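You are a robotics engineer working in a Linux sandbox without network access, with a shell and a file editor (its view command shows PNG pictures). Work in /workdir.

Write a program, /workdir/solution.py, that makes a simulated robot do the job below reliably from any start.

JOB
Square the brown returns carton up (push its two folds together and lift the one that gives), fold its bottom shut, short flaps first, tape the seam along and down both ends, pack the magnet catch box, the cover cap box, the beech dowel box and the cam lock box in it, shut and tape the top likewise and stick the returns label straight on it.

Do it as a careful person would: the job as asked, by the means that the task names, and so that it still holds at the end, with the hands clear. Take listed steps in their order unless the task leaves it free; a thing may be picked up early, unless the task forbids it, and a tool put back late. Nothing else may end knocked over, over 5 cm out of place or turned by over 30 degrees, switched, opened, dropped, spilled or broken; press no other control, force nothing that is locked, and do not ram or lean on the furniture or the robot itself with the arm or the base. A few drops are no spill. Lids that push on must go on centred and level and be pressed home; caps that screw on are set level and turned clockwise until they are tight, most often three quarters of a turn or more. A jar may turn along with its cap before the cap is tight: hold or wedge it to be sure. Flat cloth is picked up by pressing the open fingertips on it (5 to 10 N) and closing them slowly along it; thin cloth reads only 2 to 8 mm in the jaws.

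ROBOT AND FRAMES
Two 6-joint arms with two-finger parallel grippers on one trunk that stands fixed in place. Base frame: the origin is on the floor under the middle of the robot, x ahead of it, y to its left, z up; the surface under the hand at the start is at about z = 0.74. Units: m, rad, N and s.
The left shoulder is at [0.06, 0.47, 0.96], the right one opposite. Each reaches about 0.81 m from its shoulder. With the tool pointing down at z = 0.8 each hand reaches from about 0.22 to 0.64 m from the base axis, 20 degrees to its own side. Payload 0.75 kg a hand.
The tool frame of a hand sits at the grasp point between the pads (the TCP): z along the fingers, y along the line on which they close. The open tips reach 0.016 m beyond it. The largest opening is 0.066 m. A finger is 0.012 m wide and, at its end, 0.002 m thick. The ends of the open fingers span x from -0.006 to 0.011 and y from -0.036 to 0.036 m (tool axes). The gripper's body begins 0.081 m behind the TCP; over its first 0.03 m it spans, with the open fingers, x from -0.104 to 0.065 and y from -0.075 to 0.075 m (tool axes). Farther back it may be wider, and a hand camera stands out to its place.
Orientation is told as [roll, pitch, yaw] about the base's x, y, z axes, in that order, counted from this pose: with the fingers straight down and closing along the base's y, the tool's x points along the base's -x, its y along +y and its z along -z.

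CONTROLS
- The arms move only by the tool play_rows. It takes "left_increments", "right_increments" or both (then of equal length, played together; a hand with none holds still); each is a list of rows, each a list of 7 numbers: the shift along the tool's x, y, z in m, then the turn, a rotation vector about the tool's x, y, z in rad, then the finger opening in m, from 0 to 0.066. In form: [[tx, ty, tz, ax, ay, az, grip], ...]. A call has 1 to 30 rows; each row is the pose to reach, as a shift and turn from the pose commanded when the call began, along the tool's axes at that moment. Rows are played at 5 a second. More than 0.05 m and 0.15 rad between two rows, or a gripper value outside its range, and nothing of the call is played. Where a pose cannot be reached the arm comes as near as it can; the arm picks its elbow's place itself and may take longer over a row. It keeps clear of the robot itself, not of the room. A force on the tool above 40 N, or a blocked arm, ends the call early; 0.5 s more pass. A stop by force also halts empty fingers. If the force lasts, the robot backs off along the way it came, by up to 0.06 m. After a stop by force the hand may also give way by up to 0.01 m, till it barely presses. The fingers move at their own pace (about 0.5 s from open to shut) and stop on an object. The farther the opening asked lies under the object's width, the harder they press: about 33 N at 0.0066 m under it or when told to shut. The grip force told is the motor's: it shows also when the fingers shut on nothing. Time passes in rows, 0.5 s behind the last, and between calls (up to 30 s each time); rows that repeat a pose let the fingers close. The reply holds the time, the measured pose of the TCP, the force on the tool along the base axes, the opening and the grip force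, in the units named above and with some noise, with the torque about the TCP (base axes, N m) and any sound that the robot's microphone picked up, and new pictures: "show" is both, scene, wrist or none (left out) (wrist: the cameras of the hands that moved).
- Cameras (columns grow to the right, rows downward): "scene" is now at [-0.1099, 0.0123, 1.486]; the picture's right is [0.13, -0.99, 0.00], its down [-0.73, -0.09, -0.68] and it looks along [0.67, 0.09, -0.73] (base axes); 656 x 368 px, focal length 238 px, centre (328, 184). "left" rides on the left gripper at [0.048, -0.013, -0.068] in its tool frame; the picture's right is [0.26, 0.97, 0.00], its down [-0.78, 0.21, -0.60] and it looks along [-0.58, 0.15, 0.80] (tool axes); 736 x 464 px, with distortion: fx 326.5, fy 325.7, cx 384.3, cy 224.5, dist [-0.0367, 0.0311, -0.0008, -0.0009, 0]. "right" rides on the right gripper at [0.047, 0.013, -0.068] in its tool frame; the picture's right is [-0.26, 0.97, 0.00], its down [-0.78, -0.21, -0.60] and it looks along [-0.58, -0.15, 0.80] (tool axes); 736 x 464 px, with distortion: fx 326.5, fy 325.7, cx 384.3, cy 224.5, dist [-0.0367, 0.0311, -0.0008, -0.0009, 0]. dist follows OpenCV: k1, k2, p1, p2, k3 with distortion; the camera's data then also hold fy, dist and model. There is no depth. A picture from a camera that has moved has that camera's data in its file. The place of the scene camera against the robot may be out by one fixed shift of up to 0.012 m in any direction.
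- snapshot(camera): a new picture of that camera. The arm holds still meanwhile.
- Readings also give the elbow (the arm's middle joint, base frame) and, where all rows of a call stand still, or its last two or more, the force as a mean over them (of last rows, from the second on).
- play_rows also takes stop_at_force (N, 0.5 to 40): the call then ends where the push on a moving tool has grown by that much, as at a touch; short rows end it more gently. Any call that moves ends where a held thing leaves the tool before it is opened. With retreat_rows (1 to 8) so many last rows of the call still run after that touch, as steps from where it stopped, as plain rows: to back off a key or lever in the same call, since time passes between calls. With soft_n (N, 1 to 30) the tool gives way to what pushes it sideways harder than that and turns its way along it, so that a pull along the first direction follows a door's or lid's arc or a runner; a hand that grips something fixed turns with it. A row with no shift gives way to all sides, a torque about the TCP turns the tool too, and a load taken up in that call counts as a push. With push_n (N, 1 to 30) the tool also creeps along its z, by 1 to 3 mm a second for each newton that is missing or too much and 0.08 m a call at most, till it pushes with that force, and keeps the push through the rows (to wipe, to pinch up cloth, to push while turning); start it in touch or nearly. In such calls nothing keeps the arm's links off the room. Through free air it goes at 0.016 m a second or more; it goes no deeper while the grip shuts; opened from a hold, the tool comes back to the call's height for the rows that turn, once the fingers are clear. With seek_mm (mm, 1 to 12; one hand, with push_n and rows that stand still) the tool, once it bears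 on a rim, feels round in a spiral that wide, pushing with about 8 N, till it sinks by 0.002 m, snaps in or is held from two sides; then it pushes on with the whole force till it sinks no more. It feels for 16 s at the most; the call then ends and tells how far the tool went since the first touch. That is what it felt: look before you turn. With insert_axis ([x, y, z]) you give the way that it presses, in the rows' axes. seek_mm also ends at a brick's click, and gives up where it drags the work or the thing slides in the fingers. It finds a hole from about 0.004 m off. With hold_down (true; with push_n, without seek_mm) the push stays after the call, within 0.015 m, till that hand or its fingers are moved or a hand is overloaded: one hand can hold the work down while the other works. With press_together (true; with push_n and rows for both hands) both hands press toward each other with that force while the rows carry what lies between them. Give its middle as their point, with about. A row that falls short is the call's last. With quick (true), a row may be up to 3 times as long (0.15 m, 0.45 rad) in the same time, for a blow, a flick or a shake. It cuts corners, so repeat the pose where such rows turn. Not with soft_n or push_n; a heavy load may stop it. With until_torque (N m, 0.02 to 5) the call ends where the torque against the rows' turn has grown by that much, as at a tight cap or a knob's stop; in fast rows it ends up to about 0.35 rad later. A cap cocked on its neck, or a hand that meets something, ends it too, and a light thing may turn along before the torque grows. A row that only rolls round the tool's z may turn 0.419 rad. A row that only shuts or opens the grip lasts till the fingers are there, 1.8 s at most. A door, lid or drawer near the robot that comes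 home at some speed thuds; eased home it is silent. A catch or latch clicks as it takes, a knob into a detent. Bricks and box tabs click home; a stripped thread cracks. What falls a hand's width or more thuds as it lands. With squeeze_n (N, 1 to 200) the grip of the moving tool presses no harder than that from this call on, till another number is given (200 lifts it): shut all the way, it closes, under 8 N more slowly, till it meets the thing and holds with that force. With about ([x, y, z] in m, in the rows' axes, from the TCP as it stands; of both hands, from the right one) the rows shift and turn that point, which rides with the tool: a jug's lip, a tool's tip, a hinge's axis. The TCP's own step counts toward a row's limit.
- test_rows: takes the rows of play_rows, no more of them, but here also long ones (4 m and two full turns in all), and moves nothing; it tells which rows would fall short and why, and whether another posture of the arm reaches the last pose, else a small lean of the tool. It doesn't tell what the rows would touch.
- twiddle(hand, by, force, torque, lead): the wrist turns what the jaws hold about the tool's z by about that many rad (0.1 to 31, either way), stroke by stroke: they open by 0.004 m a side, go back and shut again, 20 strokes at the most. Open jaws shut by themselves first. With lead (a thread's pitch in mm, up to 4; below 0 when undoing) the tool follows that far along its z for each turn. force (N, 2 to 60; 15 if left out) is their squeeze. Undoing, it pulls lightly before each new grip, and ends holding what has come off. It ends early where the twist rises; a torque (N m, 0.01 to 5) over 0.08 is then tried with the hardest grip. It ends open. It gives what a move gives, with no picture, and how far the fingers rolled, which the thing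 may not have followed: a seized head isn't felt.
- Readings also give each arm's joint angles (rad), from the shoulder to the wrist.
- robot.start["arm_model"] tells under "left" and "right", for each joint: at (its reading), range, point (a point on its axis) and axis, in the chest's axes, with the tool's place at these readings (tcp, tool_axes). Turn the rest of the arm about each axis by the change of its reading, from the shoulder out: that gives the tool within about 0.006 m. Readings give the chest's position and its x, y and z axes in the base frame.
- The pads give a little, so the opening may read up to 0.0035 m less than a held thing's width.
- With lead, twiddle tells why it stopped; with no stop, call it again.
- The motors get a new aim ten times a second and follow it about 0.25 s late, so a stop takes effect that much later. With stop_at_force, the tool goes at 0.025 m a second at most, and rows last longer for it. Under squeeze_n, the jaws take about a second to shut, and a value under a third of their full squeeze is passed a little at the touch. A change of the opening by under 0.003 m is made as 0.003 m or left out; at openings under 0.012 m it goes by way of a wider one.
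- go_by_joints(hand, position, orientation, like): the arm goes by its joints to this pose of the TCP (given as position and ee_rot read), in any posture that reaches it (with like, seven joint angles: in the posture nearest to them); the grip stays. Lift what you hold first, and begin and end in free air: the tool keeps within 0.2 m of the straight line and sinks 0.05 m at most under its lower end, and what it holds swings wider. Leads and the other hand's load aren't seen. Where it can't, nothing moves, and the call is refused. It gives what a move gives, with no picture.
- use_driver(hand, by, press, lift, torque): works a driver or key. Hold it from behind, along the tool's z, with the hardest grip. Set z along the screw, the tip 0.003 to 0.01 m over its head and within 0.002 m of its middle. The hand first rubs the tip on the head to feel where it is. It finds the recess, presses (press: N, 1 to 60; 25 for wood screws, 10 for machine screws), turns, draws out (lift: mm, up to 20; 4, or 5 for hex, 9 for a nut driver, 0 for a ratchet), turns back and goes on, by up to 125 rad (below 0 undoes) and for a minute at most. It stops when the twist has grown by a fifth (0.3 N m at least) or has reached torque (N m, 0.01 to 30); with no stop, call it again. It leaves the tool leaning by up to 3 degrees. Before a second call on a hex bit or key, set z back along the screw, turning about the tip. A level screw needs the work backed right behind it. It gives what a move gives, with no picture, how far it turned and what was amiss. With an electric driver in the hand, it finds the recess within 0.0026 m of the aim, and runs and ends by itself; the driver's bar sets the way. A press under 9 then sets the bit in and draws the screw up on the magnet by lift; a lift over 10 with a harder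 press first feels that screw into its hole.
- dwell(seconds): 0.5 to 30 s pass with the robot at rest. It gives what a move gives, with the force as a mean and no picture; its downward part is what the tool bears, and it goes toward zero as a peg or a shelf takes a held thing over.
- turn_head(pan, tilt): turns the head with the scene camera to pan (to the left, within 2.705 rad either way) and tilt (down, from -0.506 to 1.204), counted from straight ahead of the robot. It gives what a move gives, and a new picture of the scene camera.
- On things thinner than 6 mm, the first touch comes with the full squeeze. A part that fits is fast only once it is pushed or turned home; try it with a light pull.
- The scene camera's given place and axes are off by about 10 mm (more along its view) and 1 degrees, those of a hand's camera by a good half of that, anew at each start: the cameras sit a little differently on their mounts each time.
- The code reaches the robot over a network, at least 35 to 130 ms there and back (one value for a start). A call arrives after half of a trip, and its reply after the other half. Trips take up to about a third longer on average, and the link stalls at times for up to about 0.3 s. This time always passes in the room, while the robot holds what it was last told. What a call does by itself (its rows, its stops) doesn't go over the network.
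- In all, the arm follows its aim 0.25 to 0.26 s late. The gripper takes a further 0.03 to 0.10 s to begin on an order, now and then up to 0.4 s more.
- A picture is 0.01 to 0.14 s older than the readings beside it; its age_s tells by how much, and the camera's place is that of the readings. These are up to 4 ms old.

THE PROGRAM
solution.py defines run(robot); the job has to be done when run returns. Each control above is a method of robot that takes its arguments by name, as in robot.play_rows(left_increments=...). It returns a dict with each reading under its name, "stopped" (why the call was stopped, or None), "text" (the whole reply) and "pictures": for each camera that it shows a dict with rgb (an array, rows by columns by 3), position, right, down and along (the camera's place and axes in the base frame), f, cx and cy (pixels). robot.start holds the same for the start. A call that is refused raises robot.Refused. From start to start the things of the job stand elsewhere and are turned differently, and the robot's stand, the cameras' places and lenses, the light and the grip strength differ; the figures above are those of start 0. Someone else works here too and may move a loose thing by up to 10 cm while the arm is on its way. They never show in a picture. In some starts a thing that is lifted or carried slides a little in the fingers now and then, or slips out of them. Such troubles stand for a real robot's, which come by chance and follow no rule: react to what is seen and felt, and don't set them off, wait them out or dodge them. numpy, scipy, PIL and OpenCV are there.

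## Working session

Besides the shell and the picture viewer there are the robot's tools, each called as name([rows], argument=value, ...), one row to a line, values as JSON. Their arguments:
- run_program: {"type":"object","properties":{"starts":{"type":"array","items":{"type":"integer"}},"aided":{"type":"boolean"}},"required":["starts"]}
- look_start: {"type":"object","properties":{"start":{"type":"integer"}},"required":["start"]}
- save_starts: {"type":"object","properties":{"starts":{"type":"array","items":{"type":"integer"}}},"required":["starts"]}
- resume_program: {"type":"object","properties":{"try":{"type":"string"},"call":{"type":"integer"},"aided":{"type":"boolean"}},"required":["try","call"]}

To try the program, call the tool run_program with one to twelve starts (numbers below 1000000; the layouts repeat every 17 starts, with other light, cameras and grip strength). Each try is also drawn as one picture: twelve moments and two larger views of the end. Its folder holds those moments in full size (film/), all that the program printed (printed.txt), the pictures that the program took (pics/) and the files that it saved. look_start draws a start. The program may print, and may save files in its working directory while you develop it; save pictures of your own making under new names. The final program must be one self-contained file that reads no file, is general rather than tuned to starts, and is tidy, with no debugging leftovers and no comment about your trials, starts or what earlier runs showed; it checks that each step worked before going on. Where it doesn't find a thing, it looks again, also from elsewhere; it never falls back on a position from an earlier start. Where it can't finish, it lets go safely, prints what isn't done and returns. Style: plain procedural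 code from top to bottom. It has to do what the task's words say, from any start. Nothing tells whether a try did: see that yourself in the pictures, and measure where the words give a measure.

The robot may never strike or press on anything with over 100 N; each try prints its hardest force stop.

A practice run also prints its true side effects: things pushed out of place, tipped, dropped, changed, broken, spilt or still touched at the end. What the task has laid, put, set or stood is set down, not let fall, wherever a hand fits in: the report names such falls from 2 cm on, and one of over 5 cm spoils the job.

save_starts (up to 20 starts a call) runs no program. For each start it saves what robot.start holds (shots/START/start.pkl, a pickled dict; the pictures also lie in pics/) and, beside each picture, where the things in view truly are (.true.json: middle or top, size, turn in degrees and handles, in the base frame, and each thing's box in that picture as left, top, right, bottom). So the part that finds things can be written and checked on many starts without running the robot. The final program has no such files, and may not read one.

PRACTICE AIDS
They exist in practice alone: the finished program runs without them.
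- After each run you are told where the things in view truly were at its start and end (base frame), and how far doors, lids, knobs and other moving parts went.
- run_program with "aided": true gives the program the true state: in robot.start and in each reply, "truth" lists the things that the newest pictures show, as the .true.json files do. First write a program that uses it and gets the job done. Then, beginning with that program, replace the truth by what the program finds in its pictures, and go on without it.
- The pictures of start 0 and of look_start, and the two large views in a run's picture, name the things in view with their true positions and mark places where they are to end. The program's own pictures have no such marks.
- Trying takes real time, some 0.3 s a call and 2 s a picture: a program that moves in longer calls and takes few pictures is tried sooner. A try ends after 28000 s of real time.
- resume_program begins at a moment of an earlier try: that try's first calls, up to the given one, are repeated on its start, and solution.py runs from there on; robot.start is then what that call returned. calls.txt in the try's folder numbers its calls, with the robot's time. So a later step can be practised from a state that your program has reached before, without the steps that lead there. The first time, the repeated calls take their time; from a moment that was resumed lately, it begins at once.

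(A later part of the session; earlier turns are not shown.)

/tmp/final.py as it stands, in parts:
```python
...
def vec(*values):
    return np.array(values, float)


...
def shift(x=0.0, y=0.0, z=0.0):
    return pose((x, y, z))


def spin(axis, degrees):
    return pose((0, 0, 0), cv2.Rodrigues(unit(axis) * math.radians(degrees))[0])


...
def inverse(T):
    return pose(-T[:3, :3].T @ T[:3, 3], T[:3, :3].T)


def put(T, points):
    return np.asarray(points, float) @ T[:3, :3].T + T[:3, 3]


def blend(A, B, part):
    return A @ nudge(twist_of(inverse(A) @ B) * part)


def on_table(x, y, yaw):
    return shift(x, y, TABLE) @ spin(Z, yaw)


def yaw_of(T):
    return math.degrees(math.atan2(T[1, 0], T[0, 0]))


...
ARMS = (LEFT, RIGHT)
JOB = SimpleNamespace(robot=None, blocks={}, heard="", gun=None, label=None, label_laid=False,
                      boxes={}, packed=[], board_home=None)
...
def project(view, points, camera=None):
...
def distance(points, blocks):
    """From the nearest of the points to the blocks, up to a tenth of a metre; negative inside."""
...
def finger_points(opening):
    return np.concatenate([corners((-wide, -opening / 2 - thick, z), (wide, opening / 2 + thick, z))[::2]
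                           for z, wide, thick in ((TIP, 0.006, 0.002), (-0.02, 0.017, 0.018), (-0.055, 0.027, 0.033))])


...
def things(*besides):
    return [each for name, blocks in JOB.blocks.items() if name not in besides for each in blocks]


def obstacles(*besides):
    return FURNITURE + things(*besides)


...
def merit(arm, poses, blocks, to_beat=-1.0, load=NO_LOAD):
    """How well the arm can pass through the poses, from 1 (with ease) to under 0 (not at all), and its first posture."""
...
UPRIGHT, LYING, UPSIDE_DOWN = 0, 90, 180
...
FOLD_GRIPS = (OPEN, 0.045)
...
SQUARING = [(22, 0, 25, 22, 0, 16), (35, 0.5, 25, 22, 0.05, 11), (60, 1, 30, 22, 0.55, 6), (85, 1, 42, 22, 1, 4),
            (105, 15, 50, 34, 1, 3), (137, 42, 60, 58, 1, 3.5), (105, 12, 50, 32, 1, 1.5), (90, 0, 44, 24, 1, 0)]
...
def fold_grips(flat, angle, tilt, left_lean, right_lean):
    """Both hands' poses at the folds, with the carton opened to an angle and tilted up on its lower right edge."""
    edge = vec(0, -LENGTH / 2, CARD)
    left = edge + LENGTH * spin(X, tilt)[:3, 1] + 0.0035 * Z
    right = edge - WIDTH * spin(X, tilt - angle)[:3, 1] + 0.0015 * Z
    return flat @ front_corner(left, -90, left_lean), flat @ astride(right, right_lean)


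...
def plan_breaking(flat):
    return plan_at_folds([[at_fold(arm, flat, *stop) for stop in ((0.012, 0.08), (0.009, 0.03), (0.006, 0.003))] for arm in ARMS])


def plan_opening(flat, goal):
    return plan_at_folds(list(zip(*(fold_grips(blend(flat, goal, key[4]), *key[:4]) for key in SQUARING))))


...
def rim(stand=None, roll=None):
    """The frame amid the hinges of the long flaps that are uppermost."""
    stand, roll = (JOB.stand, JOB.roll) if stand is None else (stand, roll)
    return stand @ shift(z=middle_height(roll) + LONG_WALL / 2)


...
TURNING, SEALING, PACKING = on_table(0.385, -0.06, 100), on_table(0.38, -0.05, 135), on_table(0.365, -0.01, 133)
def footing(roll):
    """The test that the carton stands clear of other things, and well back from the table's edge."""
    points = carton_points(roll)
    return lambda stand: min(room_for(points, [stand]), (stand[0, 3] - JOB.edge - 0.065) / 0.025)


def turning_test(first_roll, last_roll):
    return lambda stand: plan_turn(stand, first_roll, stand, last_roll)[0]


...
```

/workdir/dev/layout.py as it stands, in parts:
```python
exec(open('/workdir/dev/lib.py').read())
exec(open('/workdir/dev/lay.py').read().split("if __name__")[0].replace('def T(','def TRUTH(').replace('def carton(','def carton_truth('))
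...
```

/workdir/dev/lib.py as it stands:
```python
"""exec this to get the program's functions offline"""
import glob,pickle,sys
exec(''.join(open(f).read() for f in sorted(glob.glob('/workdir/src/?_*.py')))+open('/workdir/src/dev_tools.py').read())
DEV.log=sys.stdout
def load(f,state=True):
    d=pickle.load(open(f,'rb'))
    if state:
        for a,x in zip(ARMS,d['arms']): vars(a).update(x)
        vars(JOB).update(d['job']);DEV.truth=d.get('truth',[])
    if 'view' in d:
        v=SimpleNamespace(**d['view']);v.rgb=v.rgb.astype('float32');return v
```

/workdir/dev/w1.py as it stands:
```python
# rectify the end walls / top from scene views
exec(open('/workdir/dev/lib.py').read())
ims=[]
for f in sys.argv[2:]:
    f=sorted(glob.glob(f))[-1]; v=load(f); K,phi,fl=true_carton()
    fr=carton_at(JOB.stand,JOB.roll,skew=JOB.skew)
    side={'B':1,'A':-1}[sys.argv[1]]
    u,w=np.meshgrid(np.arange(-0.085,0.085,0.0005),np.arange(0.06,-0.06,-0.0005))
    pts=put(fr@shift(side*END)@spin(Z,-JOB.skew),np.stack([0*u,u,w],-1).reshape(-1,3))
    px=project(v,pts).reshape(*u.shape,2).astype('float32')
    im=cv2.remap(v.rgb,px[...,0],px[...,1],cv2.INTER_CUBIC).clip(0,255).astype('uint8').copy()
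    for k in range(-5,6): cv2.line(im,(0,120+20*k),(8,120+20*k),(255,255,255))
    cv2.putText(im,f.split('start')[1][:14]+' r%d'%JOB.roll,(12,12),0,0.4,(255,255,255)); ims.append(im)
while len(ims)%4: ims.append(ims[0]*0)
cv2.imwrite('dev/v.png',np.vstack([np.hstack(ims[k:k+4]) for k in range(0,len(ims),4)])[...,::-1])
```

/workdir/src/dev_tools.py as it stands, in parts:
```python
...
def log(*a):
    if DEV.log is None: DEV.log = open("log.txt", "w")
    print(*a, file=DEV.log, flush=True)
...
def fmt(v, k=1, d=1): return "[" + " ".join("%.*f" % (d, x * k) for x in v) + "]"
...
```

View /workdir/dev/v.png

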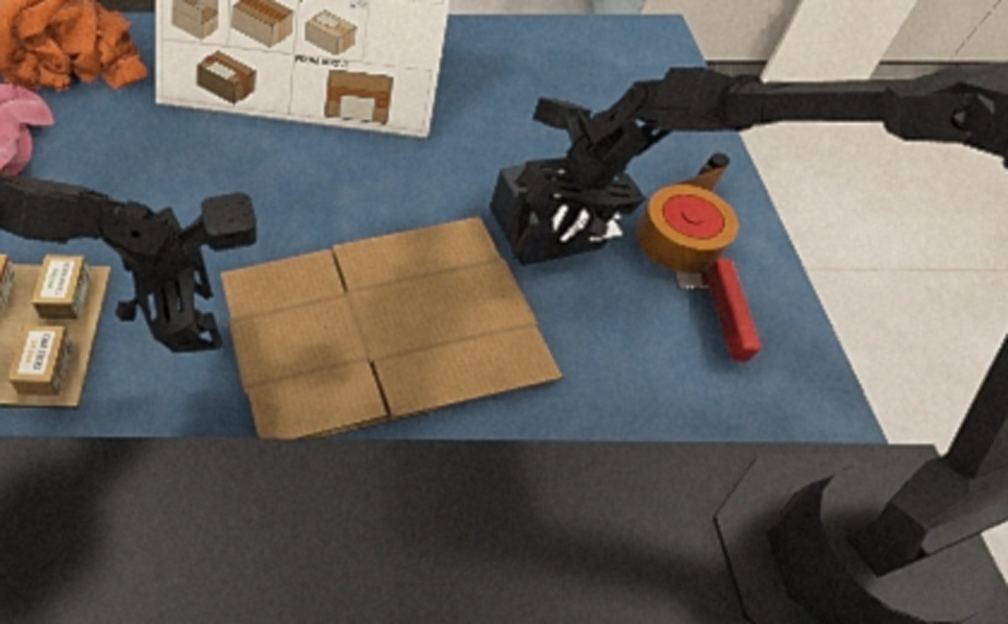

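```bash
cd /workdir; awk '/^== /{on=($2=="square_up")} on' runs/082_start113/log.txt | grep -v "^    [0-9]* [lr] p\|^  v\|sight\|flat score" | head -9 | cut -c1-130; echo; awk '/^== /{on=($2=="open_top"||$2=="pack_boxes")} on' runs/082_start110/log.txt | grep -E "ready|PLACE|carton r0|packing|picking|TROUBLE|LOST|places" | head -24 | cut -c1-130; echo;  awk '/^== /{on=($2=="fold_shut2")} on' runs/082_start118/log.txt | grep -E "ready|PLACE|carton r0|TROUBLE|LOST|places|ARRIVE|route|WRONG|_bent" | head -24 | cut -c1-150
```

```text
== square_up call 73 t=147 real 179
    flat [0.390 -0.024] -1.8 misfit 0.4 ERR [-7.2 3.6]
   PLACE open the carton -inf 
   TROUBLE there is no room to open the carton
    flat [0.390 -0.024] -1.8 misfit 0.4 ERR [-7.2 3.6]
   PLACE open the carton -inf 
   TROUBLE there is no room to open the carton
    flat [0.390 -0.024] -1.8 misfit 0.4 ERR [-7.2 3.6]
   PLACE open the carton -inf 

   ready pack the carton -inf
   PLACE pack the carton 0.18 (0.350 -0.030 133)
   PLACE slide the carton 0.45 (0.351 -0.094 109)
   places slide the carton 0.45
    carton r0 (0.381 -0.159 84.2) skew -1.6 flaps [-1 -1 -1 -3] share 0.76 ERR [6.6 1.6] -0.6 skew -1.9
    carton r0 (0.356 -0.092 106.6) skew -2.1 flaps [-1 -1 -1 -3] share 0.91 ERR [7.1 2.7] -0.2 skew -1.9
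   places slide the carton 0.25
    carton r0 (0.356 -0.091 106.2) skew -2.1 flaps [-1 -1 -2 -2] share 0.88 ERR [7.0 3.4] -0.6 skew -1.9
    carton r0 (0.354 -0.027 133.2) skew -1.8 flaps [-1 -1 -2 -2] share 0.85 ERR [7.1 3.6] -0.5 skew -1.9
   ready pack the carton 0.17
   places spread the flaps 1.0
    carton r0 (0.354 -0.028 132.9) skew -1.8 flaps [-1 -1 -2 -2] share 0.75 ERR [7.1 3.8] -0.5 skew -1.9
    carton r0 (0.355 -0.023 128.5) skew -1.6 flaps [-40 -37 -2 0] share 0.88 ERR [8.2 3.9] -0.6 skew -1.9
   picking magnet catch box 0.62
    carton r0 (0.355 -0.023 128.5) skew -1.6 flaps [-40 -37 -2 0] share 0.88 ERR [8.0 3.9] -0.5 skew -1.9
   packing 0.61
    carton r0 (0.355 -0.023 128.7) skew -1.7 flaps [-40 -37 -2 0] share 0.87 ERR [7.6 3.8] -0.3 skew -1.9
   picking cover cap box 0.01
    carton r0 (0.364 -0.039 134.6) skew -1.5 flaps [-39 -37 -2 0] share 0.77 ERR [8.1 4.0] -0.4 skew -1.9
   packing -inf
   TROUBLE the left arm finds no way into the carton
    carton r0 (0.364 -0.038 134.6) skew -1.6 flaps [-36 -38 -2 1] share 0.81 ERR [8.8 4.6] -0.5 skew -1.9
   ready pack the carton -inf
   PLACE pack the carton 0.17 (0.350 -0.030 133)

   ready shut the carton -1.18
   PLACE shut the carton 0.50 (0.380 -0.050 135)
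   places slide the carton 1.0
    route 2 0.0 [ 0.1   -0.028]
    route 2 -0.001 [ 0.1   -0.029]
    carton r0 (0.378 0.009 124.7) skew -2.0 flaps [-39 -40 -0 0] share 0.96 ERR [4.4 3.7] -0.6 skew -2.4
    carton r0 (0.382 -0.047 134.2) skew -1.7 flaps [-39 -40 0 0] share 0.97 ERR [4.5 2.8] -0.3 skew -2.4
   ready shut the carton 0.61
   places fold the short flaps 0.99
    route 3 -0.001 [-0.03  -0.011]
    route 2 -0.002 [-0.026 -0.011]
    ARRIVE 30.0
   TROUBLE something holds the right arm back
    carton r0 (0.413 -0.026 144.3) skew -2.0 flaps [-37 -34 -2 -0] share 0.90 ERR [5.1 3.5] -0.2 skew -2.4
   ready shut the carton -inf
   PLACE shut the carton 0.50 (0.380 -0.050 135)
   places slide the carton 1.0
    route 2 0.0 [ 0.1   -0.026]
    carton r0 (0.413 -0.025 144.2) skew -2.0 flaps [-37 -34 -2 -0] share 0.89 ERR [4.9 3.5] -0.3 skew -2.4
    carton r0 (0.383 -0.049 134.8) skew -1.8 flaps [-37 -34 -2 -0] share 0.90 ERR [4.2 2.9] -0.2 skew -2.4
   ready shut the carton 0.60
   places fold the short flaps 0.99
    route 3 -0.003 [-0.029 -0.012]
    route 3 -0.0 [-0.019 -0.014]
```

```bash
cd /workdir; cat dev/dry.py | head -90
```

```text
exec(open('/workdir/dev/layout.py').read())
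exec(open('/workdir/dev/fake.py').read())
import io
verbose='-v' in sys.argv
for s in [int(a) for a in sys.argv[1:] if a!='-v']:
    t=layout(s);JOB.packed=[];JOB.label_laid=False;JOB.board_home=None;JOB.heard='';b=t['returns board'];JOB.board=on_table(*b['centre'][:2],b['yaw'])@shift(z=0.009)
    for a in ARMS: a.grip=a.width=OPEN
    JOB.robot=SimpleNamespace(dwell=lambda **k:None)
    JOB.blocks.pop('carton',None)
    DEV.log=open('/workdir/dev/dry_%d.txt'%s,'w');CLOCK[0]=0;t0=time.time();res='ok'
    for step,what in STEPS[1:]:
        step=globals()[step.__name__]
        log('==',what,'t=%.0f cpu %.0f'%(CLOCK[0],time.time()-t0))
        try: step()
        except (Trouble,AssertionError) as e:
            res='FAIL %s: %s'%(what,e);log(res);break
    print(s,res,'t=%.0f cpu %.0f'%(CLOCK[0],time.time()-t0),flush=True)
```

```bash
cd /workdir; cat dev/layout.py dev/fake.py; cat > dev/r2.py <<'EOF'
exec(open('/workdir/dev/lib.py').read())
load('runs/082_start113/ck_square_up.pkl')
flat=on_table(0.390,-0.024,-1.8); JOB.skew, JOB.flaps = 0.0, np.zeros((2, 4)); JOB.blocks.pop('carton',None)
print('edge',JOB.edge,{n:fmt(inverse(b[0][0])[:2,3],1,3) for n,b in JOB.blocks.items()}, 'break',plan_breaking(flat)[0])
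pref=blend(flat @ spin(Z, 90), TURNING, 0.7)
for dx,dy,t in ((0,0,0),(-0.03,0,0),(-0.03,0.04,0),(0,0.04,0),(0,0.08,0),(-0.03,0.04,-10),(-0.03,0.04,10),(0,-0.04,0)):
    st=shift(dx,dy)@pref@spin(Z,t)
    g=st@spin(Z,-90)
    print(fmt(st[:2,3],1,3),round(yaw_of(st)),'foot %.2f open %.2f turn %.2f'%(footing(LYING)(st),plan_opening(flat,g)[0],turning_test(LYING,180)(st)))
ways=list(zip(*(fold_grips(blend(flat, pref@spin(Z,-90), key[4]), *key[:4]) for key in SQUARING)))
for arm,way,grip in zip(ARMS,ways,FOLD_GRIPS):
    print(arm.name,[round(float(merit(arm,[T],obstacles('carton'))[0]),2) for T in way],[round(float(distance(put(T,finger_points(grip)),things('carton'))),3) for T in way])
EOF
python3 dev/r2.py
```

```text
exec(open('/workdir/dev/lib.py').read())
exec(open('/workdir/dev/lay.py').read().split("if __name__")[0].replace('def T(','def TRUTH(').replace('def carton(','def carton_truth('))
EDGES={2:.275,4:.275,6:.285,14:.285,9:.26}
def layout(s):
    load('/workdir/runs/060_start3/ck_slide.pkl')
    t=TRUTH(s);DEV.truth=list(t.values());JOB.blocks={};true_things()
    L=t['returns label'];JOB.label=pose(L['centre'])@spin(Z,L['yaw']+90)
    JOB.blocks['feeder']=[block(JOB.label,FEEDER_LOW,FEEDER_HIGH)]
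    g=t.get('red tape gun') or {'centre':np.add(L['centre'],(-0.072,-0.15,-0.046)),'yaw':0}
    JOB.gun=pose(g['centre'])@spin(Z,g['yaw'])@shift(0.0343+0.1074,0.008-0.0624)
    note_gun(JOB.gun);JOB.packed=[];b=t['returns board'];JOB.board=on_table(*b['centre'][:2],b['yaw'])@shift(z=0.009)
    c,yaw=carton_truth(t);JOB.flat=on_table(*c,yaw);JOB.edge=EDGES.get(s,0.227)
    JOB.board_home=None;JOB.blocks['card']=[block(np.eye(4),(JOB.edge+0.47,-0.35,0.0),(1.1,0.35,1.05))]
    JOB.skew,JOB.flaps=-1.5,np.zeros((2,4))
    JOB.boxes={n:on_table(*v['centre'][:2],v['yaw'])@shift(z=0.009) for n,v in t.items() if n.endswith(' box')}
    for a in ARMS:
        a.error=np.zeros(15);a.q=best_posture(a,[parked(a)])[1];a.pose=tool_at(a,a.q);rest_where_it_is(a);empty_hand(a)
    return t
"""A kinematic stand-in for the robot: arms go where they are aimed."""
import time
CLOCK=[0.0]
def fake_send(arms,tracks,**o):
    CLOCK[0]+=0.2*len(tracks[0])+0.6
    for a,t in zip(arms,tracks): a.sent=t[-1]; a.q=a.aim; a.pose=tool_at(a,a.q); a.width=a.grip
send=fake_send
def go_by_joints(arm,q): pass
def peek(*a): pass
def take(r): pass
def look(arm=None): return None
JOB.robot=SimpleNamespace(dwell=lambda **k:None)
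def see_carton(loose=1,others=()): note_carton(JOB.stand,JOB.roll); return 0.0
def see_gun_in_hand(**k): pass
def wrist_torque(): return 0.6
def label_slip(v): return np.eye(4)
_ct=cut_tape
def cut_tape():
    CUT[0]=True;_ct();CUT[0]=False
CUT=[False]
def see_flat(near=None): return JOB.flat if near is None else near
_drag=drag_flat
def drag_flat(flat,goal): _drag(flat,goal); JOB.flat=goal
def sight_gun(view,gun,*a,**k): return gun
def sight_box(view,box,*a,**k): return box
def sight_label(view,l,*a,**k): return l
def box_in_hand(hold): return hold
def heard(s): return s=="rip" or CUT[0]
def survey_boxes(names,place):
    if names: assert look_at_ok(LEFT,vec(*place[:2],TABLE+0.04),0.36),'no survey view'
def look_at_ok(arm,target,d):
    global look
    look=lambda arm=None:1
    r=look_at(arm,target,d)
    look=lambda arm=None:None
    return r
def find_label(): assert look_at_ok(RIGHT,JOB.label[:3,3],0.3),'no label view'
def find_gun():
    assert look_at_ok(RIGHT,put(JOB.gun,GUN_MIDDLE-0.04*X),0.3),'no gun view'
def look_round():
    survey_boxes(['x'],JOB.board[:2,3]);park(LEFT);find_label();find_gun();park(RIGHT)
def feel(*legs): pass
_bt=between_tips
def between_tips(poses):
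    v=_bt(poses)
    return v*(1-0.05*(v[2]<-0.045))
def find_board(): return SimpleNamespace(rgb=np.tile(vec(50,70,120).astype('float32'),(368,656,1)),camera=load('/workdir/runs/074_start3/v023s_look_round.pkl',False).camera,lens=np.array([[238,0,328],[0,238,184],[0,0,1.]]),distortion=np.zeros(5))
_db=drag_board
def drag_board(m):
    _db(m);note_board(pose(m)@JOB.board)
    for n in JOB.boxes:
        if n in JOB.blocks: JOB.boxes[n]=pose(m)@JOB.boxes[n];JOB.blocks[n]=[block(JOB.boxes[n],BOX_LOW,BOX_HIGH)]
edge 0.21 {'card': '[0.920 0.000]', 'board': '[0.346 0.229]', 'magnet catch box': '[0.377 0.164]', 'cover cap box': '[0.411 0.262]', 'beech dowel box': '[0.286 0.195]', 'cam lock box': '[0.320 0.294]', 'feeder': '[0.520 -0.365]', 'gun': '[0.489 -0.551]'} break 0.16149278951414014
[0.387 -0.049] 96 foot 2.61 open -0.74 turn 0.02
[0.357 -0.049] 96 foot 1.61 open -0.69 turn 0.03
[0.357 -0.009] 96 foot -0.20 open -0.65 turn -0.15
[0.387 -0.009] 96 foot 0.01 open -0.44 turn -0.04
[0.387 0.031] 96 foot -0.27 open -0.71 turn -0.91
[0.357 -0.009] 86 foot 0.35 open -0.45 turn 0.01
[0.357 -0.009] 106 foot -0.27 open -inf turn -0.20
[0.387 -0.089] 96 foot 3.61 open -0.37 turn -0.11
left [-0.03, 0.04, -0.23, -0.68, 0.3, 1.0, -0.13, -0.74] [0.018, 0.02, 0.027, 0.02, 0.048, 0.1, 0.043, 0.016]
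right [1.0, 1.0, 1.0, 1.0, 1.0, 1.0, 1.0, 1.0] [0.054, 0.07, 0.1, 0.1, 0.1, 0.1, 0.1, 0.1]
```

```bash
cd /workdir; awk '/^== /{on=($2=="pack_boxes")} on' runs/082_start110/log.txt | grep -E "ready|PLACE|carton r0|packing|picking|TROUBLE|LOST|places" | sed -n 9,26p | cut -c1-110; echo;  awk '/^== /{on=($2=="fold_shut2")} on' runs/082_start118/log.txt | grep -E "ready|PLACE|carton r0|TROUBLE|LOST|places|ARRIVE|route|WRONG|_bent" | tail -n +25 | cut -c1-150; awk '/^== /{on=($2=="fold_shut2")} on' runs/082_start118/log.txt | grep -B8 -m1 ARRIVE | cut -c1-120
```

```text
    carton r0 (0.364 -0.038 134.6) skew -1.6 flaps [-36 -38 -2 1] share 0.81 ERR [8.8 4.6] -0.5 skew -1.9
   ready pack the carton -inf
   PLACE pack the carton 0.17 (0.350 -0.030 133)
   places slide the carton 0.35
    carton r0 (0.364 -0.038 134.7) skew -1.3 flaps [-37 -38 -2 1] share 0.84 ERR [8.6 4.5] -0.3 skew -1.9
    carton r0 (0.355 -0.028 133.6) skew -1.4 flaps [-37 -38 -2 1] share 0.82 ERR [8.7 4.9] -0.4 skew -1.9
   ready pack the carton 0.18
   picking cover cap box 0.18
    carton r0 (0.358 -0.032 132.0) skew -1.3 flaps [-37 -38 -2 1] share 0.81 ERR [8.4 4.4] -0.3 skew -1.9
   packing -0.05
   TROUBLE the left arm finds no way into the carton
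    carton r0 (0.358 -0.032 131.7) skew -1.5 flaps [-37 -34 -2 -11] share 0.89 ERR [8.0 4.2] -0.6 skew -1.9
   ready pack the carton -0.04
   PLACE pack the carton 0.22 (0.350 -0.030 133)
   places slide the carton 0.23
    carton r0 (0.358 -0.032 131.8) skew -1.3 flaps [-38 -33 -2 -11] share 0.91 ERR [7.9 3.9] -0.5 skew -1.9
    carton r0 (0.354 -0.027 133.0) skew -1.2 flaps [-38 -33 -2 -11] share 0.80 ERR [7.8 3.9] -0.4 skew -1.9
   ready pack the carton 0.07

    carton r0 (0.381 -0.048 134.2) skew -2.1 flaps [-37 -34 -2 -0] share 0.94 ERR [3.6 2.9] -0.3 skew -2.4
  v141s_bent t=1057 K[0.378 -0.051 0.792] x[-0.70 0.71 0.00] z[0.00 -0.00 1.00] phi=87.6 bb=90 fb=90 lb=90 lt=155 rb=90 rt=137
    carton r0 (0.383 -0.049 134.2) skew -2.1 flaps [-38 -34 88 90] share 0.97 ERR [4.8 2.3] -0.2 skew -2.4
   places fold the long flaps 0.95
    route 2 -0.0 [0.1   0.016]
    carton r0 (0.383 -0.049 134.2) skew -2.2 flaps [-38 -34 88 90] share 0.97 ERR [4.6 2.5] -0.3 skew -2.4
  v144s_bent t=1097 K[0.413 -0.025 0.792] x[-0.62 0.79 -0.00] z[-0.00 0.00 1.00] phi=87.6 bb=90 bt=3 fb=90 ft=90 lb=90 lt=92 rt=91
    carton r0 (0.418 -0.022 127.9) skew -2.5 flaps [51 85 87 90] share 0.92
  v136s_fold_shut2 t=989 K[0.378 -0.050 0.792] x[-0.70 0.71 0.00] z[-0.00 -0.00 1.00] phi=87.6 bt=-40 ft=-37 lb=90 rb=90
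    carton r0 (0.382 -0.047 134.2) skew -1.7 flaps [-39 -40 0 0] share 0.97 ERR [4.5 2.8] -0.3 skew -2.4
   ready shut the carton 0.61
   places fold the short flaps 0.99
    route 3 -0.001 [-0.03  -0.011]
    546 l p[0.290 0.049 0.891] e[-0.1 0.8 1.5] r[0.2 -0.2 -0.1] f[0 -1 3] w0.0 q[1.1 0.3 1.8 -0.2 0.8 -1.1]
    route 2 -0.002 [-0.026 -0.011]
    547 r p[0.478 -0.134 0.918] e[2.1 8.2 28.7] r[3.0 -2.4 0.0] f[-6 -3 18] w0.0 q[0.6 0.7 1.0 0.3 1.5 -0.3]
    ARRIVE 30.0
```

```bash
cd /workdir; for s in 102 104 106 107 108 109 110 111 113 114 117 118; do echo -n "$s: "; awk '/^== /{on=($2=="make_room")} on' runs/082_start$s/log.txt | grep -E "board [0-9d]" | sed 's/\[[-0-9., ]*\] [-0-9.]*$//' | tr -s ' \n' ' ' | cut -c1-140 | tr -d '\n'; grep -h -m1 "PLACE pack" runs/082_start$s/log.txt | cut -c25- | tr -d '\n'; echo; done; grep -H "PLACE pack\|PLACE open\|board drag" dev/dry_*.txt | awk -F: '{a[$1]=a[$1] $2} END{for(k in a) print k,a[k]}' | sed 's/PLACE//g; s/the carton//g; s/dev.dry_//' | tr -s ' ' | sort -n | cut -c1-150
```

```text
102:  0.40 (0.365 -0.010 133)
104:  0.31 (0.365 -0.010 133)
106:  0.41 (0.350 -0.010 133)
107: 
108:  0.50 (0.365 -0.010 133)
109:  0.50 (0.365 -0.010 133)
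110:  board 0.93 [0.378 0.176] -45 board drag board 0.90 [0.386 0.212] -48  0.18 (0.350 -0.030 133)
111:  0.30 (0.350 -0.030 133)
113: 
114:  0.50 (0.365 -0.010 133)
117:  0.44 (0.365 -0.010 133)
118:  0.50 (0.365 -0.010 133)
0.txt open 0.42 (0.387 -0.074 98) pack 0.42 (0.365 -0.010 133)
1.txt open 0.35 (0.383 -0.026 97) pack 0.50 (0.365 -0.010 133)
2.txt open 0.35 (0.398 -0.123 98) pack 0.38 (0.365 -0.010 133)
3.txt open 0.35 (0.378 -0.040 97) pack 0.31 (0.365 -0.010 133)
4.txt open 0.35 (0.391 -0.136 90) pack 0.40 (0.350 -0.010 133)
5.txt open 0.50 (0.374 -0.006 101) pack 0.41 (0.365 -0.010 133)
6.txt open 0.50 (0.391 -0.054 103) pack 0.50 (0.365 -0.010 133)
7.txt open 0.35 (0.378 -0.031 97) pack 0.50 (0.365 -0.010 133)
8.txt board drag [24 66 0] 1.0 open 0.50 (0.375 -0.101 102) pack 0.50 (0.335 -0.030 133) board drag [-24 -66 0] 1.0
9.txt open 0.35 (0.380 -0.117 92) pack 0.44 (0.350 -0.030 126)
10.txt open 0.34 (0.409 0.000 103) pack 0.42 (0.365 -0.010 133)
11.txt open 0.35 (0.374 -0.150 96) pack 0.45 (0.335 -0.030 133)
12.txt open 0.50 (0.385 -0.061 88) pack 0.50 (0.365 -0.010 133)
13.txt board drag [24 66 0] 1.0 open 0.50 (0.398 -0.062 99) pack 0.42 (0.365 -0.010 133) board drag [-24 -66 0] 1.0
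14.txt board drag [24 66 0] 1.0 open 0.40 (0.402 -0.064 91) pack 0.50 (0.365 -0.010 133) board drag [-24 -66 0] 1.0
15.txt open 0.35 (0.378 -0.010 97) pack 0.42 (0.365 -0.010 133)
16.txt open 0.46 (0.396 -0.052 97) pack 0.45 (0.365 -0.010 133)
```

```bash
cd /workdir; python3 - <<'EOF'
exec(open('/workdir/dev/lib.py').read())
ims=[]
for f in ['runs/082_start110/v*s_pack_boxes*','runs/082_start113/v*s_square_up*']:
    v=load(sorted(glob.glob(f))[0]); ims.append(cv2.resize(v.rgb.astype('uint8')[30:310,80:500],None,fx=1.6,fy=1.6,interpolation=cv2.INTER_CUBIC))
cv2.imwrite('dev/v.png',np.hstack(ims)[...,::-1])
EOF
awk '/^== /{on=($2=="fold_shut2")} on' runs/082_start118/log.txt | grep -B18 "v144s_bent" | awk '{print $2,$6,$7,$8,$12,$13,$14}' | paste - - | head -9
```

```text
l e[0.8 1.8 -2.2] f[14 -7 -1]	r e[-1.2 -0.4 -0.5] f[-3 -5 0]
l e[-4.7 -3.1 0.9] f[12 -5 -1]	r e[3.6 1.6 6.0] f[-8 -6 -0]
l e[-5.3 -3.1 -1.5] f[13 -7 0]	r e[0.6 -1.6 -0.4] f[-9 -10 2]
l e[9.3 7.4 0.4] f[18 2 1]	r e[-2.4 -2.5 -1.9] f[-17 -19 5]
l e[19.3 14.7 5.0] f[6 15 14]	r e[-6.9 -3.2 -5.7] f[-22 -22 10]
l e[27.2 17.9 9.8] f[12 12 18]	r e[-10.9 -3.2 -9.1] f[-22 -22 14]
l e[2.7 4.1 -10.2] f[5 3 9]	r e[-7.5 -2.4 -12.4] f[-12 -10 7]
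l e[3.6 4.0 -1.8] f[5 5 17]	r e[-7.3 -1.6 -7.7] f[-14 -17 15]
l e[4.9 4.4 3.5] f[2 9 20]	r e[-6.6 -1.0 -2.2] f[-14 -16 22]
```

View /workdir/dev/v.png

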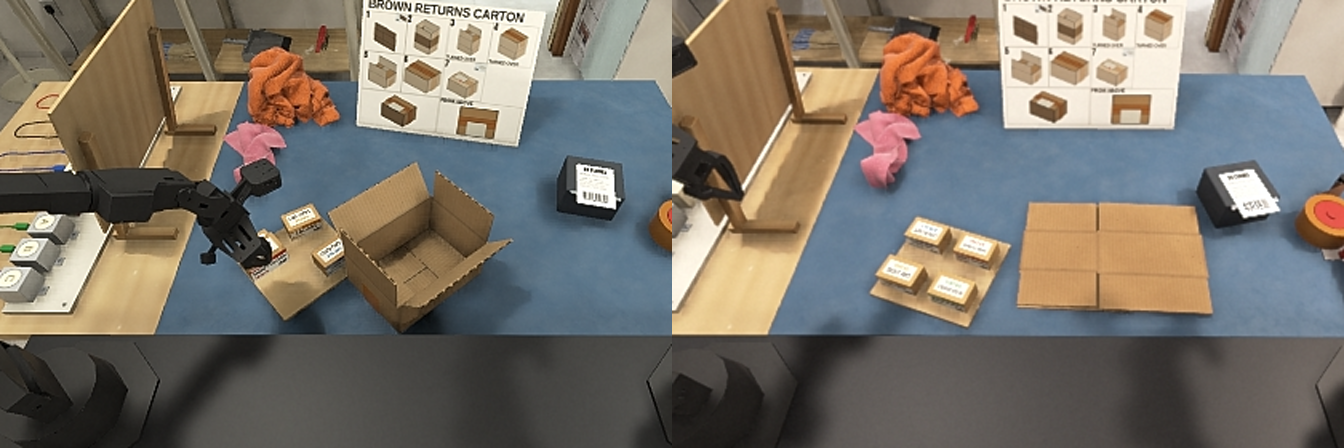

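```bash
cd /workdir; cat > dev/f9.py <<'EOF'
import re,sys,glob,math
for d in sys.argv[1:]:
    for which,e in (('fold_shut','b'),('fold_shut2','t')):
        on=False;out='';F=0;phase=''
        for l in open(d+'/log.txt'):
            if l.startswith('== '): on=l.split()[1]==which
            if not on: continue
            if 'places fold the' in l: phase=l.split()[3];F=0
            m=re.search(r' [lr] p.* f\[(\S+) (\S+) (\S+)\]',l)
            if m: F=max(F,math.hypot(float(m[1]),float(m[2])))
            if l.startswith('  v') and 'K[' in l:
                a=dict(re.findall(r'(\w\w)=(-?\d+)',l.split('phi=')[1])); K=re.search(r'K\[(\S+) (\S+)',l)
                if '_bent' in l:
                    dd=1000*math.hypot(float(K[1])-K0[0],float(K[2])-K0[1])
                    out+=' | %s bent %s F%.0f moved %.0f'%(phase,','.join(a.get(k+e,'0') for k in ('lr' if phase=='short' else 'fb')),F,dd); nxt=True
                elif out and nxt: out+=' rest '+','.join(a.get(k+e,'0') for k in ('lr' if phase=='short' else 'fb')); nxt=False
                K0=float(K[1]),float(K[2]); phi=l.split('phi=')[1].split()[0]
        if out: print(d[-3:],e,phi,out)
EOF
python3 dev/f9.py runs/082_start* runs/080_start{1,3,14} | sort -k2,2 -s
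```

```text
102 b 87.6  | short bent 155,156 F18 moved 0 rest 0,93 | long bent 90,90 F19 moved 6 rest 52,0
104 b 87.4  | short bent 155,156 F18 moved 2 rest 0,93 | long bent 90,90 F16 moved 6 rest 52,0
106 b 87.6  | short bent 154,156 F17 moved 3 rest 0,93 | long bent 90,90 F16 moved 6 rest 52,0
108 b 87.8  | short bent 154,156 F19 moved 1 rest 0,93 | long bent 90,90 F20 moved 2 rest 52,52
109 b 88.4  | short bent 0,156 F18 moved 2 rest 0,93 | long bent 90,90 F17 moved 6 rest 52,0
110 b 90.0  | short bent 154,156 F18 moved 3 rest 92,93 | long bent 90,90 F19 moved 6 rest 52,53
111 b 87.7  | short bent 154,155 F18 moved 3 rest 0,93 | long bent 90,90 F17 moved 6 rest 52,52
114 b 87.6  | short bent 154,156 F17 moved 1 rest 0,93 | long bent 90,90 F17 moved 2 rest 52,0
117 b 88.4  | short bent 155,156 F19 moved 2 rest 0,93 | long bent 90,90 F19 moved 8 rest 52,0
118 b 87.6  | short bent 154,156 F17 moved 1 rest 0,93 | long bent 90,90 F18 moved 5 rest 52,0
rt1 b 88.7  | short bent 155,156 F19 moved 3 rest 0,93 | long bent 90,90 F16 moved 5 rest 52,0
rt3 b 88.4  | short bent 154,156 F17 moved 1 rest 0,93 | long bent 90,90 F18 moved 8 rest 52,0
t14 b 87.7  | short bent 155,156 F16 moved 1 rest 0,93 | long bent 90,90 F17 moved 6 rest 52,0
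104 t 87.6  | short bent 155,155 F16 moved 1 rest 0,93 | long bent 90,90 F17 moved 1 rest 0,52
106 t 87.8  | short bent 155,156 F16 moved 1 rest 0,93 | long bent 90,90 F14 moved 0 rest 0,53
108 t 87.8  | short bent 155,156 F17 moved 0 rest 0,93 | long bent 90,90 F18 moved 0 rest 0,52
109 t 88.4  | short bent 155,156 F17 moved 0 rest 0,93 | long bent 90,90 F14 moved 1 rest 0,53
111 t 87.7  | short bent 0,156 F16 moved 1 rest 0,93 | long bent 90,90 F16 moved 0 rest 0,52
117 t 88.5  | short bent 155,156 F17 moved 0 rest 0,93 | long bent 90,90 F18 moved 1 rest 0,53
118 t 87.6  | short bent 155,137 F15 moved 0 rest 0,82 | long bent 90,3 F31 moved 44
rt1 t 88.6  | short bent 155,156 F14 moved 0 rest 92,0 | long bent 90,90 F16 moved 0 rest 0,0
rt3 t 88.5  | short bent 155,155 F14 moved 0 rest 92,0 | long bent 90,90 F16 moved 1 rest 0,0
t14 t 87.7  | short bent 154,155 F13 moved 1 rest 92,0 | long bent 90,90 F16 moved 1 rest 0,0
```

```bash
cd /workdir; dev/tp 082 104 1 400 | grep -E "in hand|TROUBLE|cut -(50|38|14)|R \[121 -48" | cut -c1-70; for s in 102 106 108 109 110 111 114 117 118; do echo -n "$s"; dev/tp 082 $s 1 200 | grep "in hand" | cut -c17-45 | tr -s ' \n' ' '; echo; done; python3 dev/w1.py B runs/082_start104/v0{71,72,73,85,86,87,98,99}s*.pkl 2>&1 | tail -1; ls runs/082_start104/v0[6-9]*s_tape_shut.pkl | cut -c19-23 | tr '\n' ' '
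```

```text
   in hand 0.68 1 [-0 -0 1 0 39 -18] w21.6
   in hand 0.62 1 [-1 0 -0 -0 44 -20] w21.6
  R [121 -48] o [-3 0] off [-2 1 -1] p1.3 a-1.9 w22.7 T-0.37 10
  cut -50 w23.0 T-0.51
  cut -38 w23.0 T-0.25
  cut -14 w23.8 T-0.43
   TROUBLE the tape is not cut
   in hand 0.78 18 [9 -0 5 -4 95 -15] w21.6
   in hand 0.62 1 [9 -0 4 -4 96 -20] w21.6
  R [121 -48] o [-6 0] off [-1 1 -2] p1.1 a-0.9 w22.7 T-0.41 9
  cut -50 w23.0 T-0.34
  cut -38 w23.0 T-0.29
  cut -14 w24.1 T-0.51
   TROUBLE the tape is not cut
   in hand 0.69 1 [1 -0 0 -0 65 -20] w21.6
   in hand 0.61 1 [0 0 -0 -0 69 -23] w21.6
  R [121 -48] o [-1 0] off [-2 1 1] p0.8 a-1.3 w22.3 T-0.24 9
  cut -50 w22.7 T-0.39
1021 [3 -1 3 -0 0 -10] w21.6 1 [2 -1 2 -0 16 -16] w21.6 
1061 [-2 -0 -0 -0 -3 -12] w21.8 1 [-3 -0 -1 0 1 -14] w21.8 
1081 [4 0 3 -0 -9 2] w21.8 1 [4 0 3 -0 -6 -4] w21.8 
1091 [2 0 2 -0 30 -12] w21.6 18 [2 0 1 -0 36 -14] w21.6 
1101 [2 -2 2 -0 -1 -10] w21.6 1 [2 -2 2 -0 2 -12] w21.6 
1111 [-2 0 1 -0 2 -3] w21.8 1 [-1 -0 2 -0 -5 -7] w21.8 
1141 [2 0 0 -0 92 1] w21.7 1 [8 0 -0 -0 163 2] w21.7 18 [-5 0 -19 -12 219 -0] w21. 1 [2 1 0 -0 93 -0] w21.7 18 [3 0 1 -8 109 -3] w21.7 
1171 [-2 -1 0 -0 7 -17] w21.7 18 [-2 -1 -0 -0 9 -20] w21.7 
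1181 [4 0 0 -0 65 -2] w21.6 1 [4 0 -0 -0 76 -5] w21.6 
v064s v066s v067s v068s v071s v072s v073s v078s v080s v081s v082s v085s v086s v087s v092s v094s v095s v096s v099s 
```

```bash
cd /workdir; python3 - <<'EOF'
exec(open('/workdir/dev/lib.py').read())
ims=[]
for f in sorted(glob.glob('runs/082_start104/v070*')+glob.glob('runs/082_start104/v071*')+glob.glob('runs/082_start104/v084*')+glob.glob('runs/082_start104/v085*')+glob.glob('runs/082_start104/v098*')+glob.glob('runs/082_start106/v073*')):
    v=load(f); p=project(v,put(rim(),vec(0.08,0,-0.0))[None])[0].astype(int)
    im=cv2.resize(v.rgb.astype('uint8')[p[1]-75:p[1]+65,p[0]-80:p[0]+80],None,fx=3,fy=3,interpolation=cv2.INTER_CUBIC); cv2.putText(im,f[-26:],(5,15),0,0.5,(255,255,0)); ims.append(im)
cv2.imwrite('dev/v.png',np.vstack([np.hstack(ims[:3]),np.hstack(ims[3:6])])[...,::-1])
EOF
```

```text
(no output)
```

View /workdir/dev/v.png

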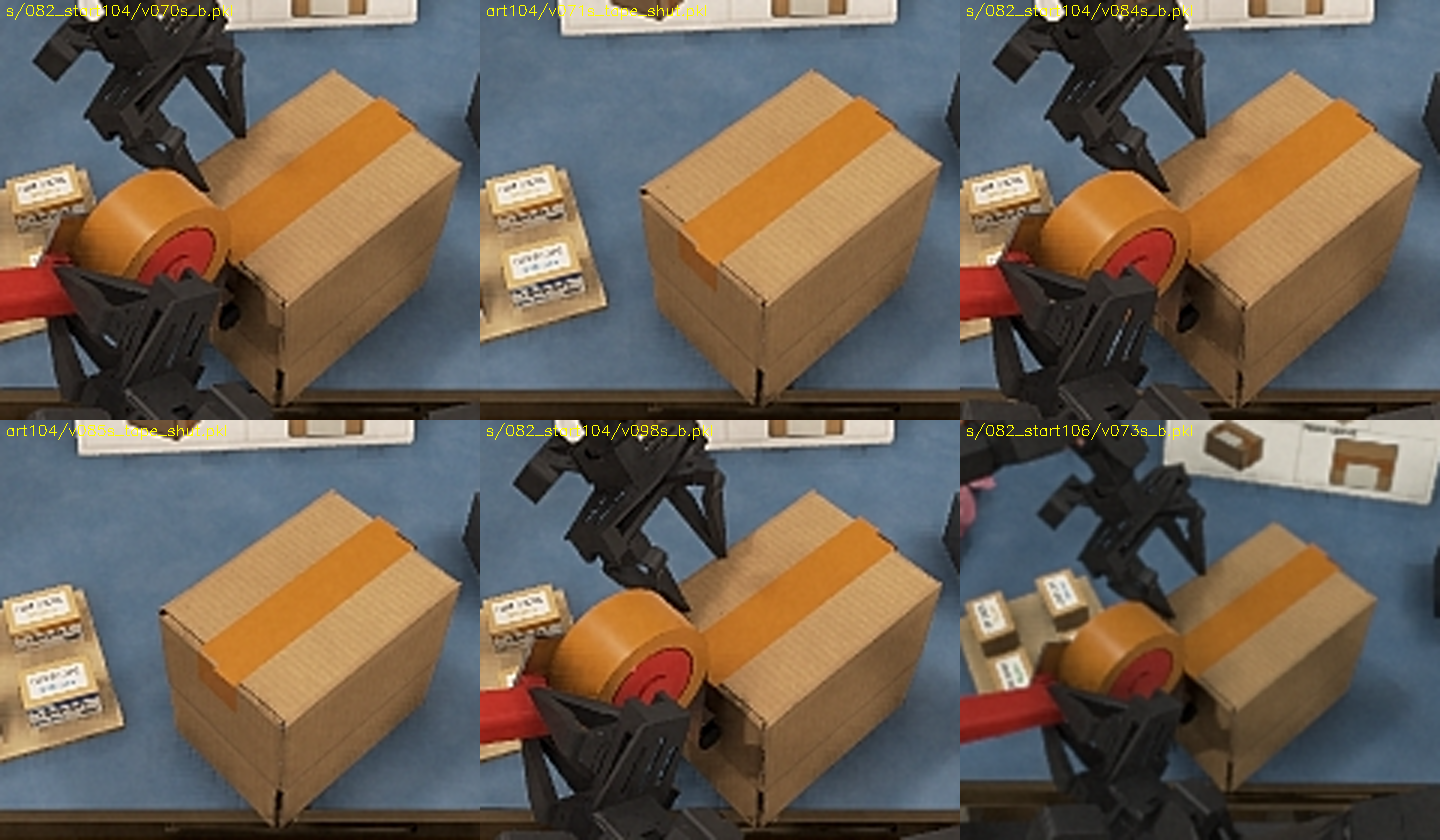

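```bash
cd /workdir; awk '/^== /{on=($2=="make_room")} on' runs/082_start110/log.txt | grep -A24 "board drag" | grep -v "^  v" | tail -14 | cut -c1-95; for s in 106 108; do awk '/^== /{on=($2=="fold_shut2")} on' runs/082_start$s/log.txt | grep -E "carton r0|TROUBLE|places|route" | grep -B5 -m1 TROUBLE | cut -c1-70; done;  awk '/^== /{on=($2=="open_top")} on' runs/082_start111/log.txt | grep -E "carton r0|TROUBLE|places|route" | grep -B5 -m1 TROUBLE | cut -c1-70; cat dev/ed.py
```

```text
    83 l p[0.396 0.240 0.808] e[0.9 1.5 -3.5] r[0.2 -0.1 -0.1] f[-1 0 -4] w50.1 q[0.6 0.4 1.8 -
    84 l p[0.270 0.422 1.059] e[0.3 1.8 -0.5] r[0.3 0.1 -0.1] f[5 -2 3] w50.1 q[0.2 -0.7 2.2 -0
    board 0.90 [0.386 0.212] -48 [0.381, 0.208, 0.744] -48.0
    87 l p[0.367 0.236 1.043] e[-0.2 1.0 -1.0] r[0.4 -0.2 -0.0] f[-0 1 2] w66.1 q[0.7 -0.4 2.2 
    board fit 0.69 [0.383 0.213 0.754] -48
    box [-0.6 0.7 2.8 -6.1 13.3 -5.0] 1.00
    box [-0.8 -1.2 3.4 11.4 10.1 -8.0] 1.00
    box [0.9 0.8 4.9 -8.1 -0.5 -1.3] 1.00
    box [2.3 -1.5 0.0 0.5 -0.5 -57.6] 0.39
     lines [13643.  7895.  3648.] [24652. 24845. 24983.]
    ink [-0.74 0.07 0.67] [0.382 0.141 0.751]
     lines [13643.  7895.  3648.] [24652. 24845. 24983.]
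     lines [ 1393.  4402. 12392.] [29512. 27337. 24953.]
    ink [0.59 0.19 -0.78] [0.469 0.216 0.751]
    carton r0 (0.383 -0.049 135.6) skew -1.9 flaps [-40 -40 -1 -1] sha
   places fold the short flaps 1.0
    route 3 0.0 [-0.03  -0.013]
    route 3 -0.0 [-0.023 -0.013]
    carton r0 (0.410 -0.053 122.3) skew -1.1 flaps [-39 -39 -1 -1] sha
   TROUBLE the carton has been moved
    carton r0 (0.380 -0.049 135.0) skew -1.7 flaps [-44 -38 -2 -3] sha
   places fold the short flaps 1.0
    route 3 0.0 [-0.032 -0.014]
    route 3 -0.0 [-0.026 -0.014]
    carton r0 (0.402 -0.044 125.1) skew -1.9 flaps [-44 -38 -2 -3] sha
   TROUBLE the carton has been moved
    carton r0 (0.353 -0.027 132.8) skew -1.9 flaps [-1 -2 -2 -1] share
   places spread the flaps 1.0
    route 3 -0.003 [0.014 0.016]
    route 3 0.0 [0.014 0.016]
    carton r0 (0.353 -0.034 131.3) skew -2.1 flaps [-1 -2 -2 -1] share
   TROUBLE the carton has been moved
def sub(file, old, new, n=1):
    p='/workdir/src/'+file; s=open(p).read()
    assert s.count(old)==n, (file, s.count(old), old[:80])
    open(p,'w').write(s.replace(old,new))
def between(file, first, last, new):
    """replaces from the beginning of first up to (not including) last; last None = end of file"""
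    p='/workdir/src/'+file; s=open(p).read()
    assert s.count(first)==1, (file, s.count(first), first)
    a=s.index(first); b=len(s) if last is None else s.index(last,a+1)
    open(p,'w').write(s[:a]+new+s[b:])
```

```bash
cd /workdir; awk '/^== /{on=($2=="make_room")} on' runs/082_start110/log.txt | grep -A13 "board drag" | grep -v "^  v" | cut -c1-90
```

```text
   board drag [24 66 0] 1.0
    75 l p[0.373 0.172 0.799] e[1.3 -0.2 -0.2] r[0.1 -0.3 -0.2] f[1 -1 3] w50.1 q[0.8 0.5 
    76 l p[0.372 0.172 0.755] e[0.7 0.2 0.8] r[-0.0 -0.3 0.1] f[1 -1 3] w50.1 q[0.8 0.6 1.
    77 l p[0.372 0.172 0.753] e[0.1 -0.1 0.2] r[-0.1 -0.2 0.1] f[-1 0 4] w50.1 q[0.8 0.6 1
    78 l p[0.372 0.172 0.752] e[0.1 -0.1 0.8] r[-0.1 -0.2 0.0] f[-1 1 6] w50.1 q[0.8 0.6 1
    79 l p[0.372 0.172 0.752] e[0.1 -0.1 2.3] r[-0.1 -0.2 0.0] f[-2 1 10] w50.4 q[0.8 0.6 
    80 l p[0.371 0.173 0.751] e[-0.5 0.4 -0.4] r[-0.0 -0.1 -0.1] f[6 -9 8] w49.6 q[0.8 0.6
    81 l p[0.391 0.233 0.752] e[-4.4 -4.8 -0.3] r[-0.2 0.1 0.1] f[3 -10 10] w49.8 q[0.6 0.
    82 l p[0.394 0.236 0.752] e[-1.5 -1.6 0.5] r[-0.2 -0.1 0.1] f[3 -4 -2] w50.1 q[0.6 0.5
    83 l p[0.396 0.240 0.808] e[0.9 1.5 -3.5] r[0.2 -0.1 -0.1] f[-1 0 -4] w50.1 q[0.6 0.4 
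    84 l p[0.270 0.422 1.059] e[0.3 1.8 -0.5] r[0.3 0.1 -0.1] f[5 -2 3] w50.1 q[0.2 -0.7 2
    board 0.90 [0.386 0.212] -48 [0.381, 0.208, 0.744] -48.0
    87 l p[0.367 0.236 1.043] e[-0.2 1.0 -1.0] r[0.4 -0.2 -0.0] f[-0 1 2] w66.1 q[0.7 -0.4
```

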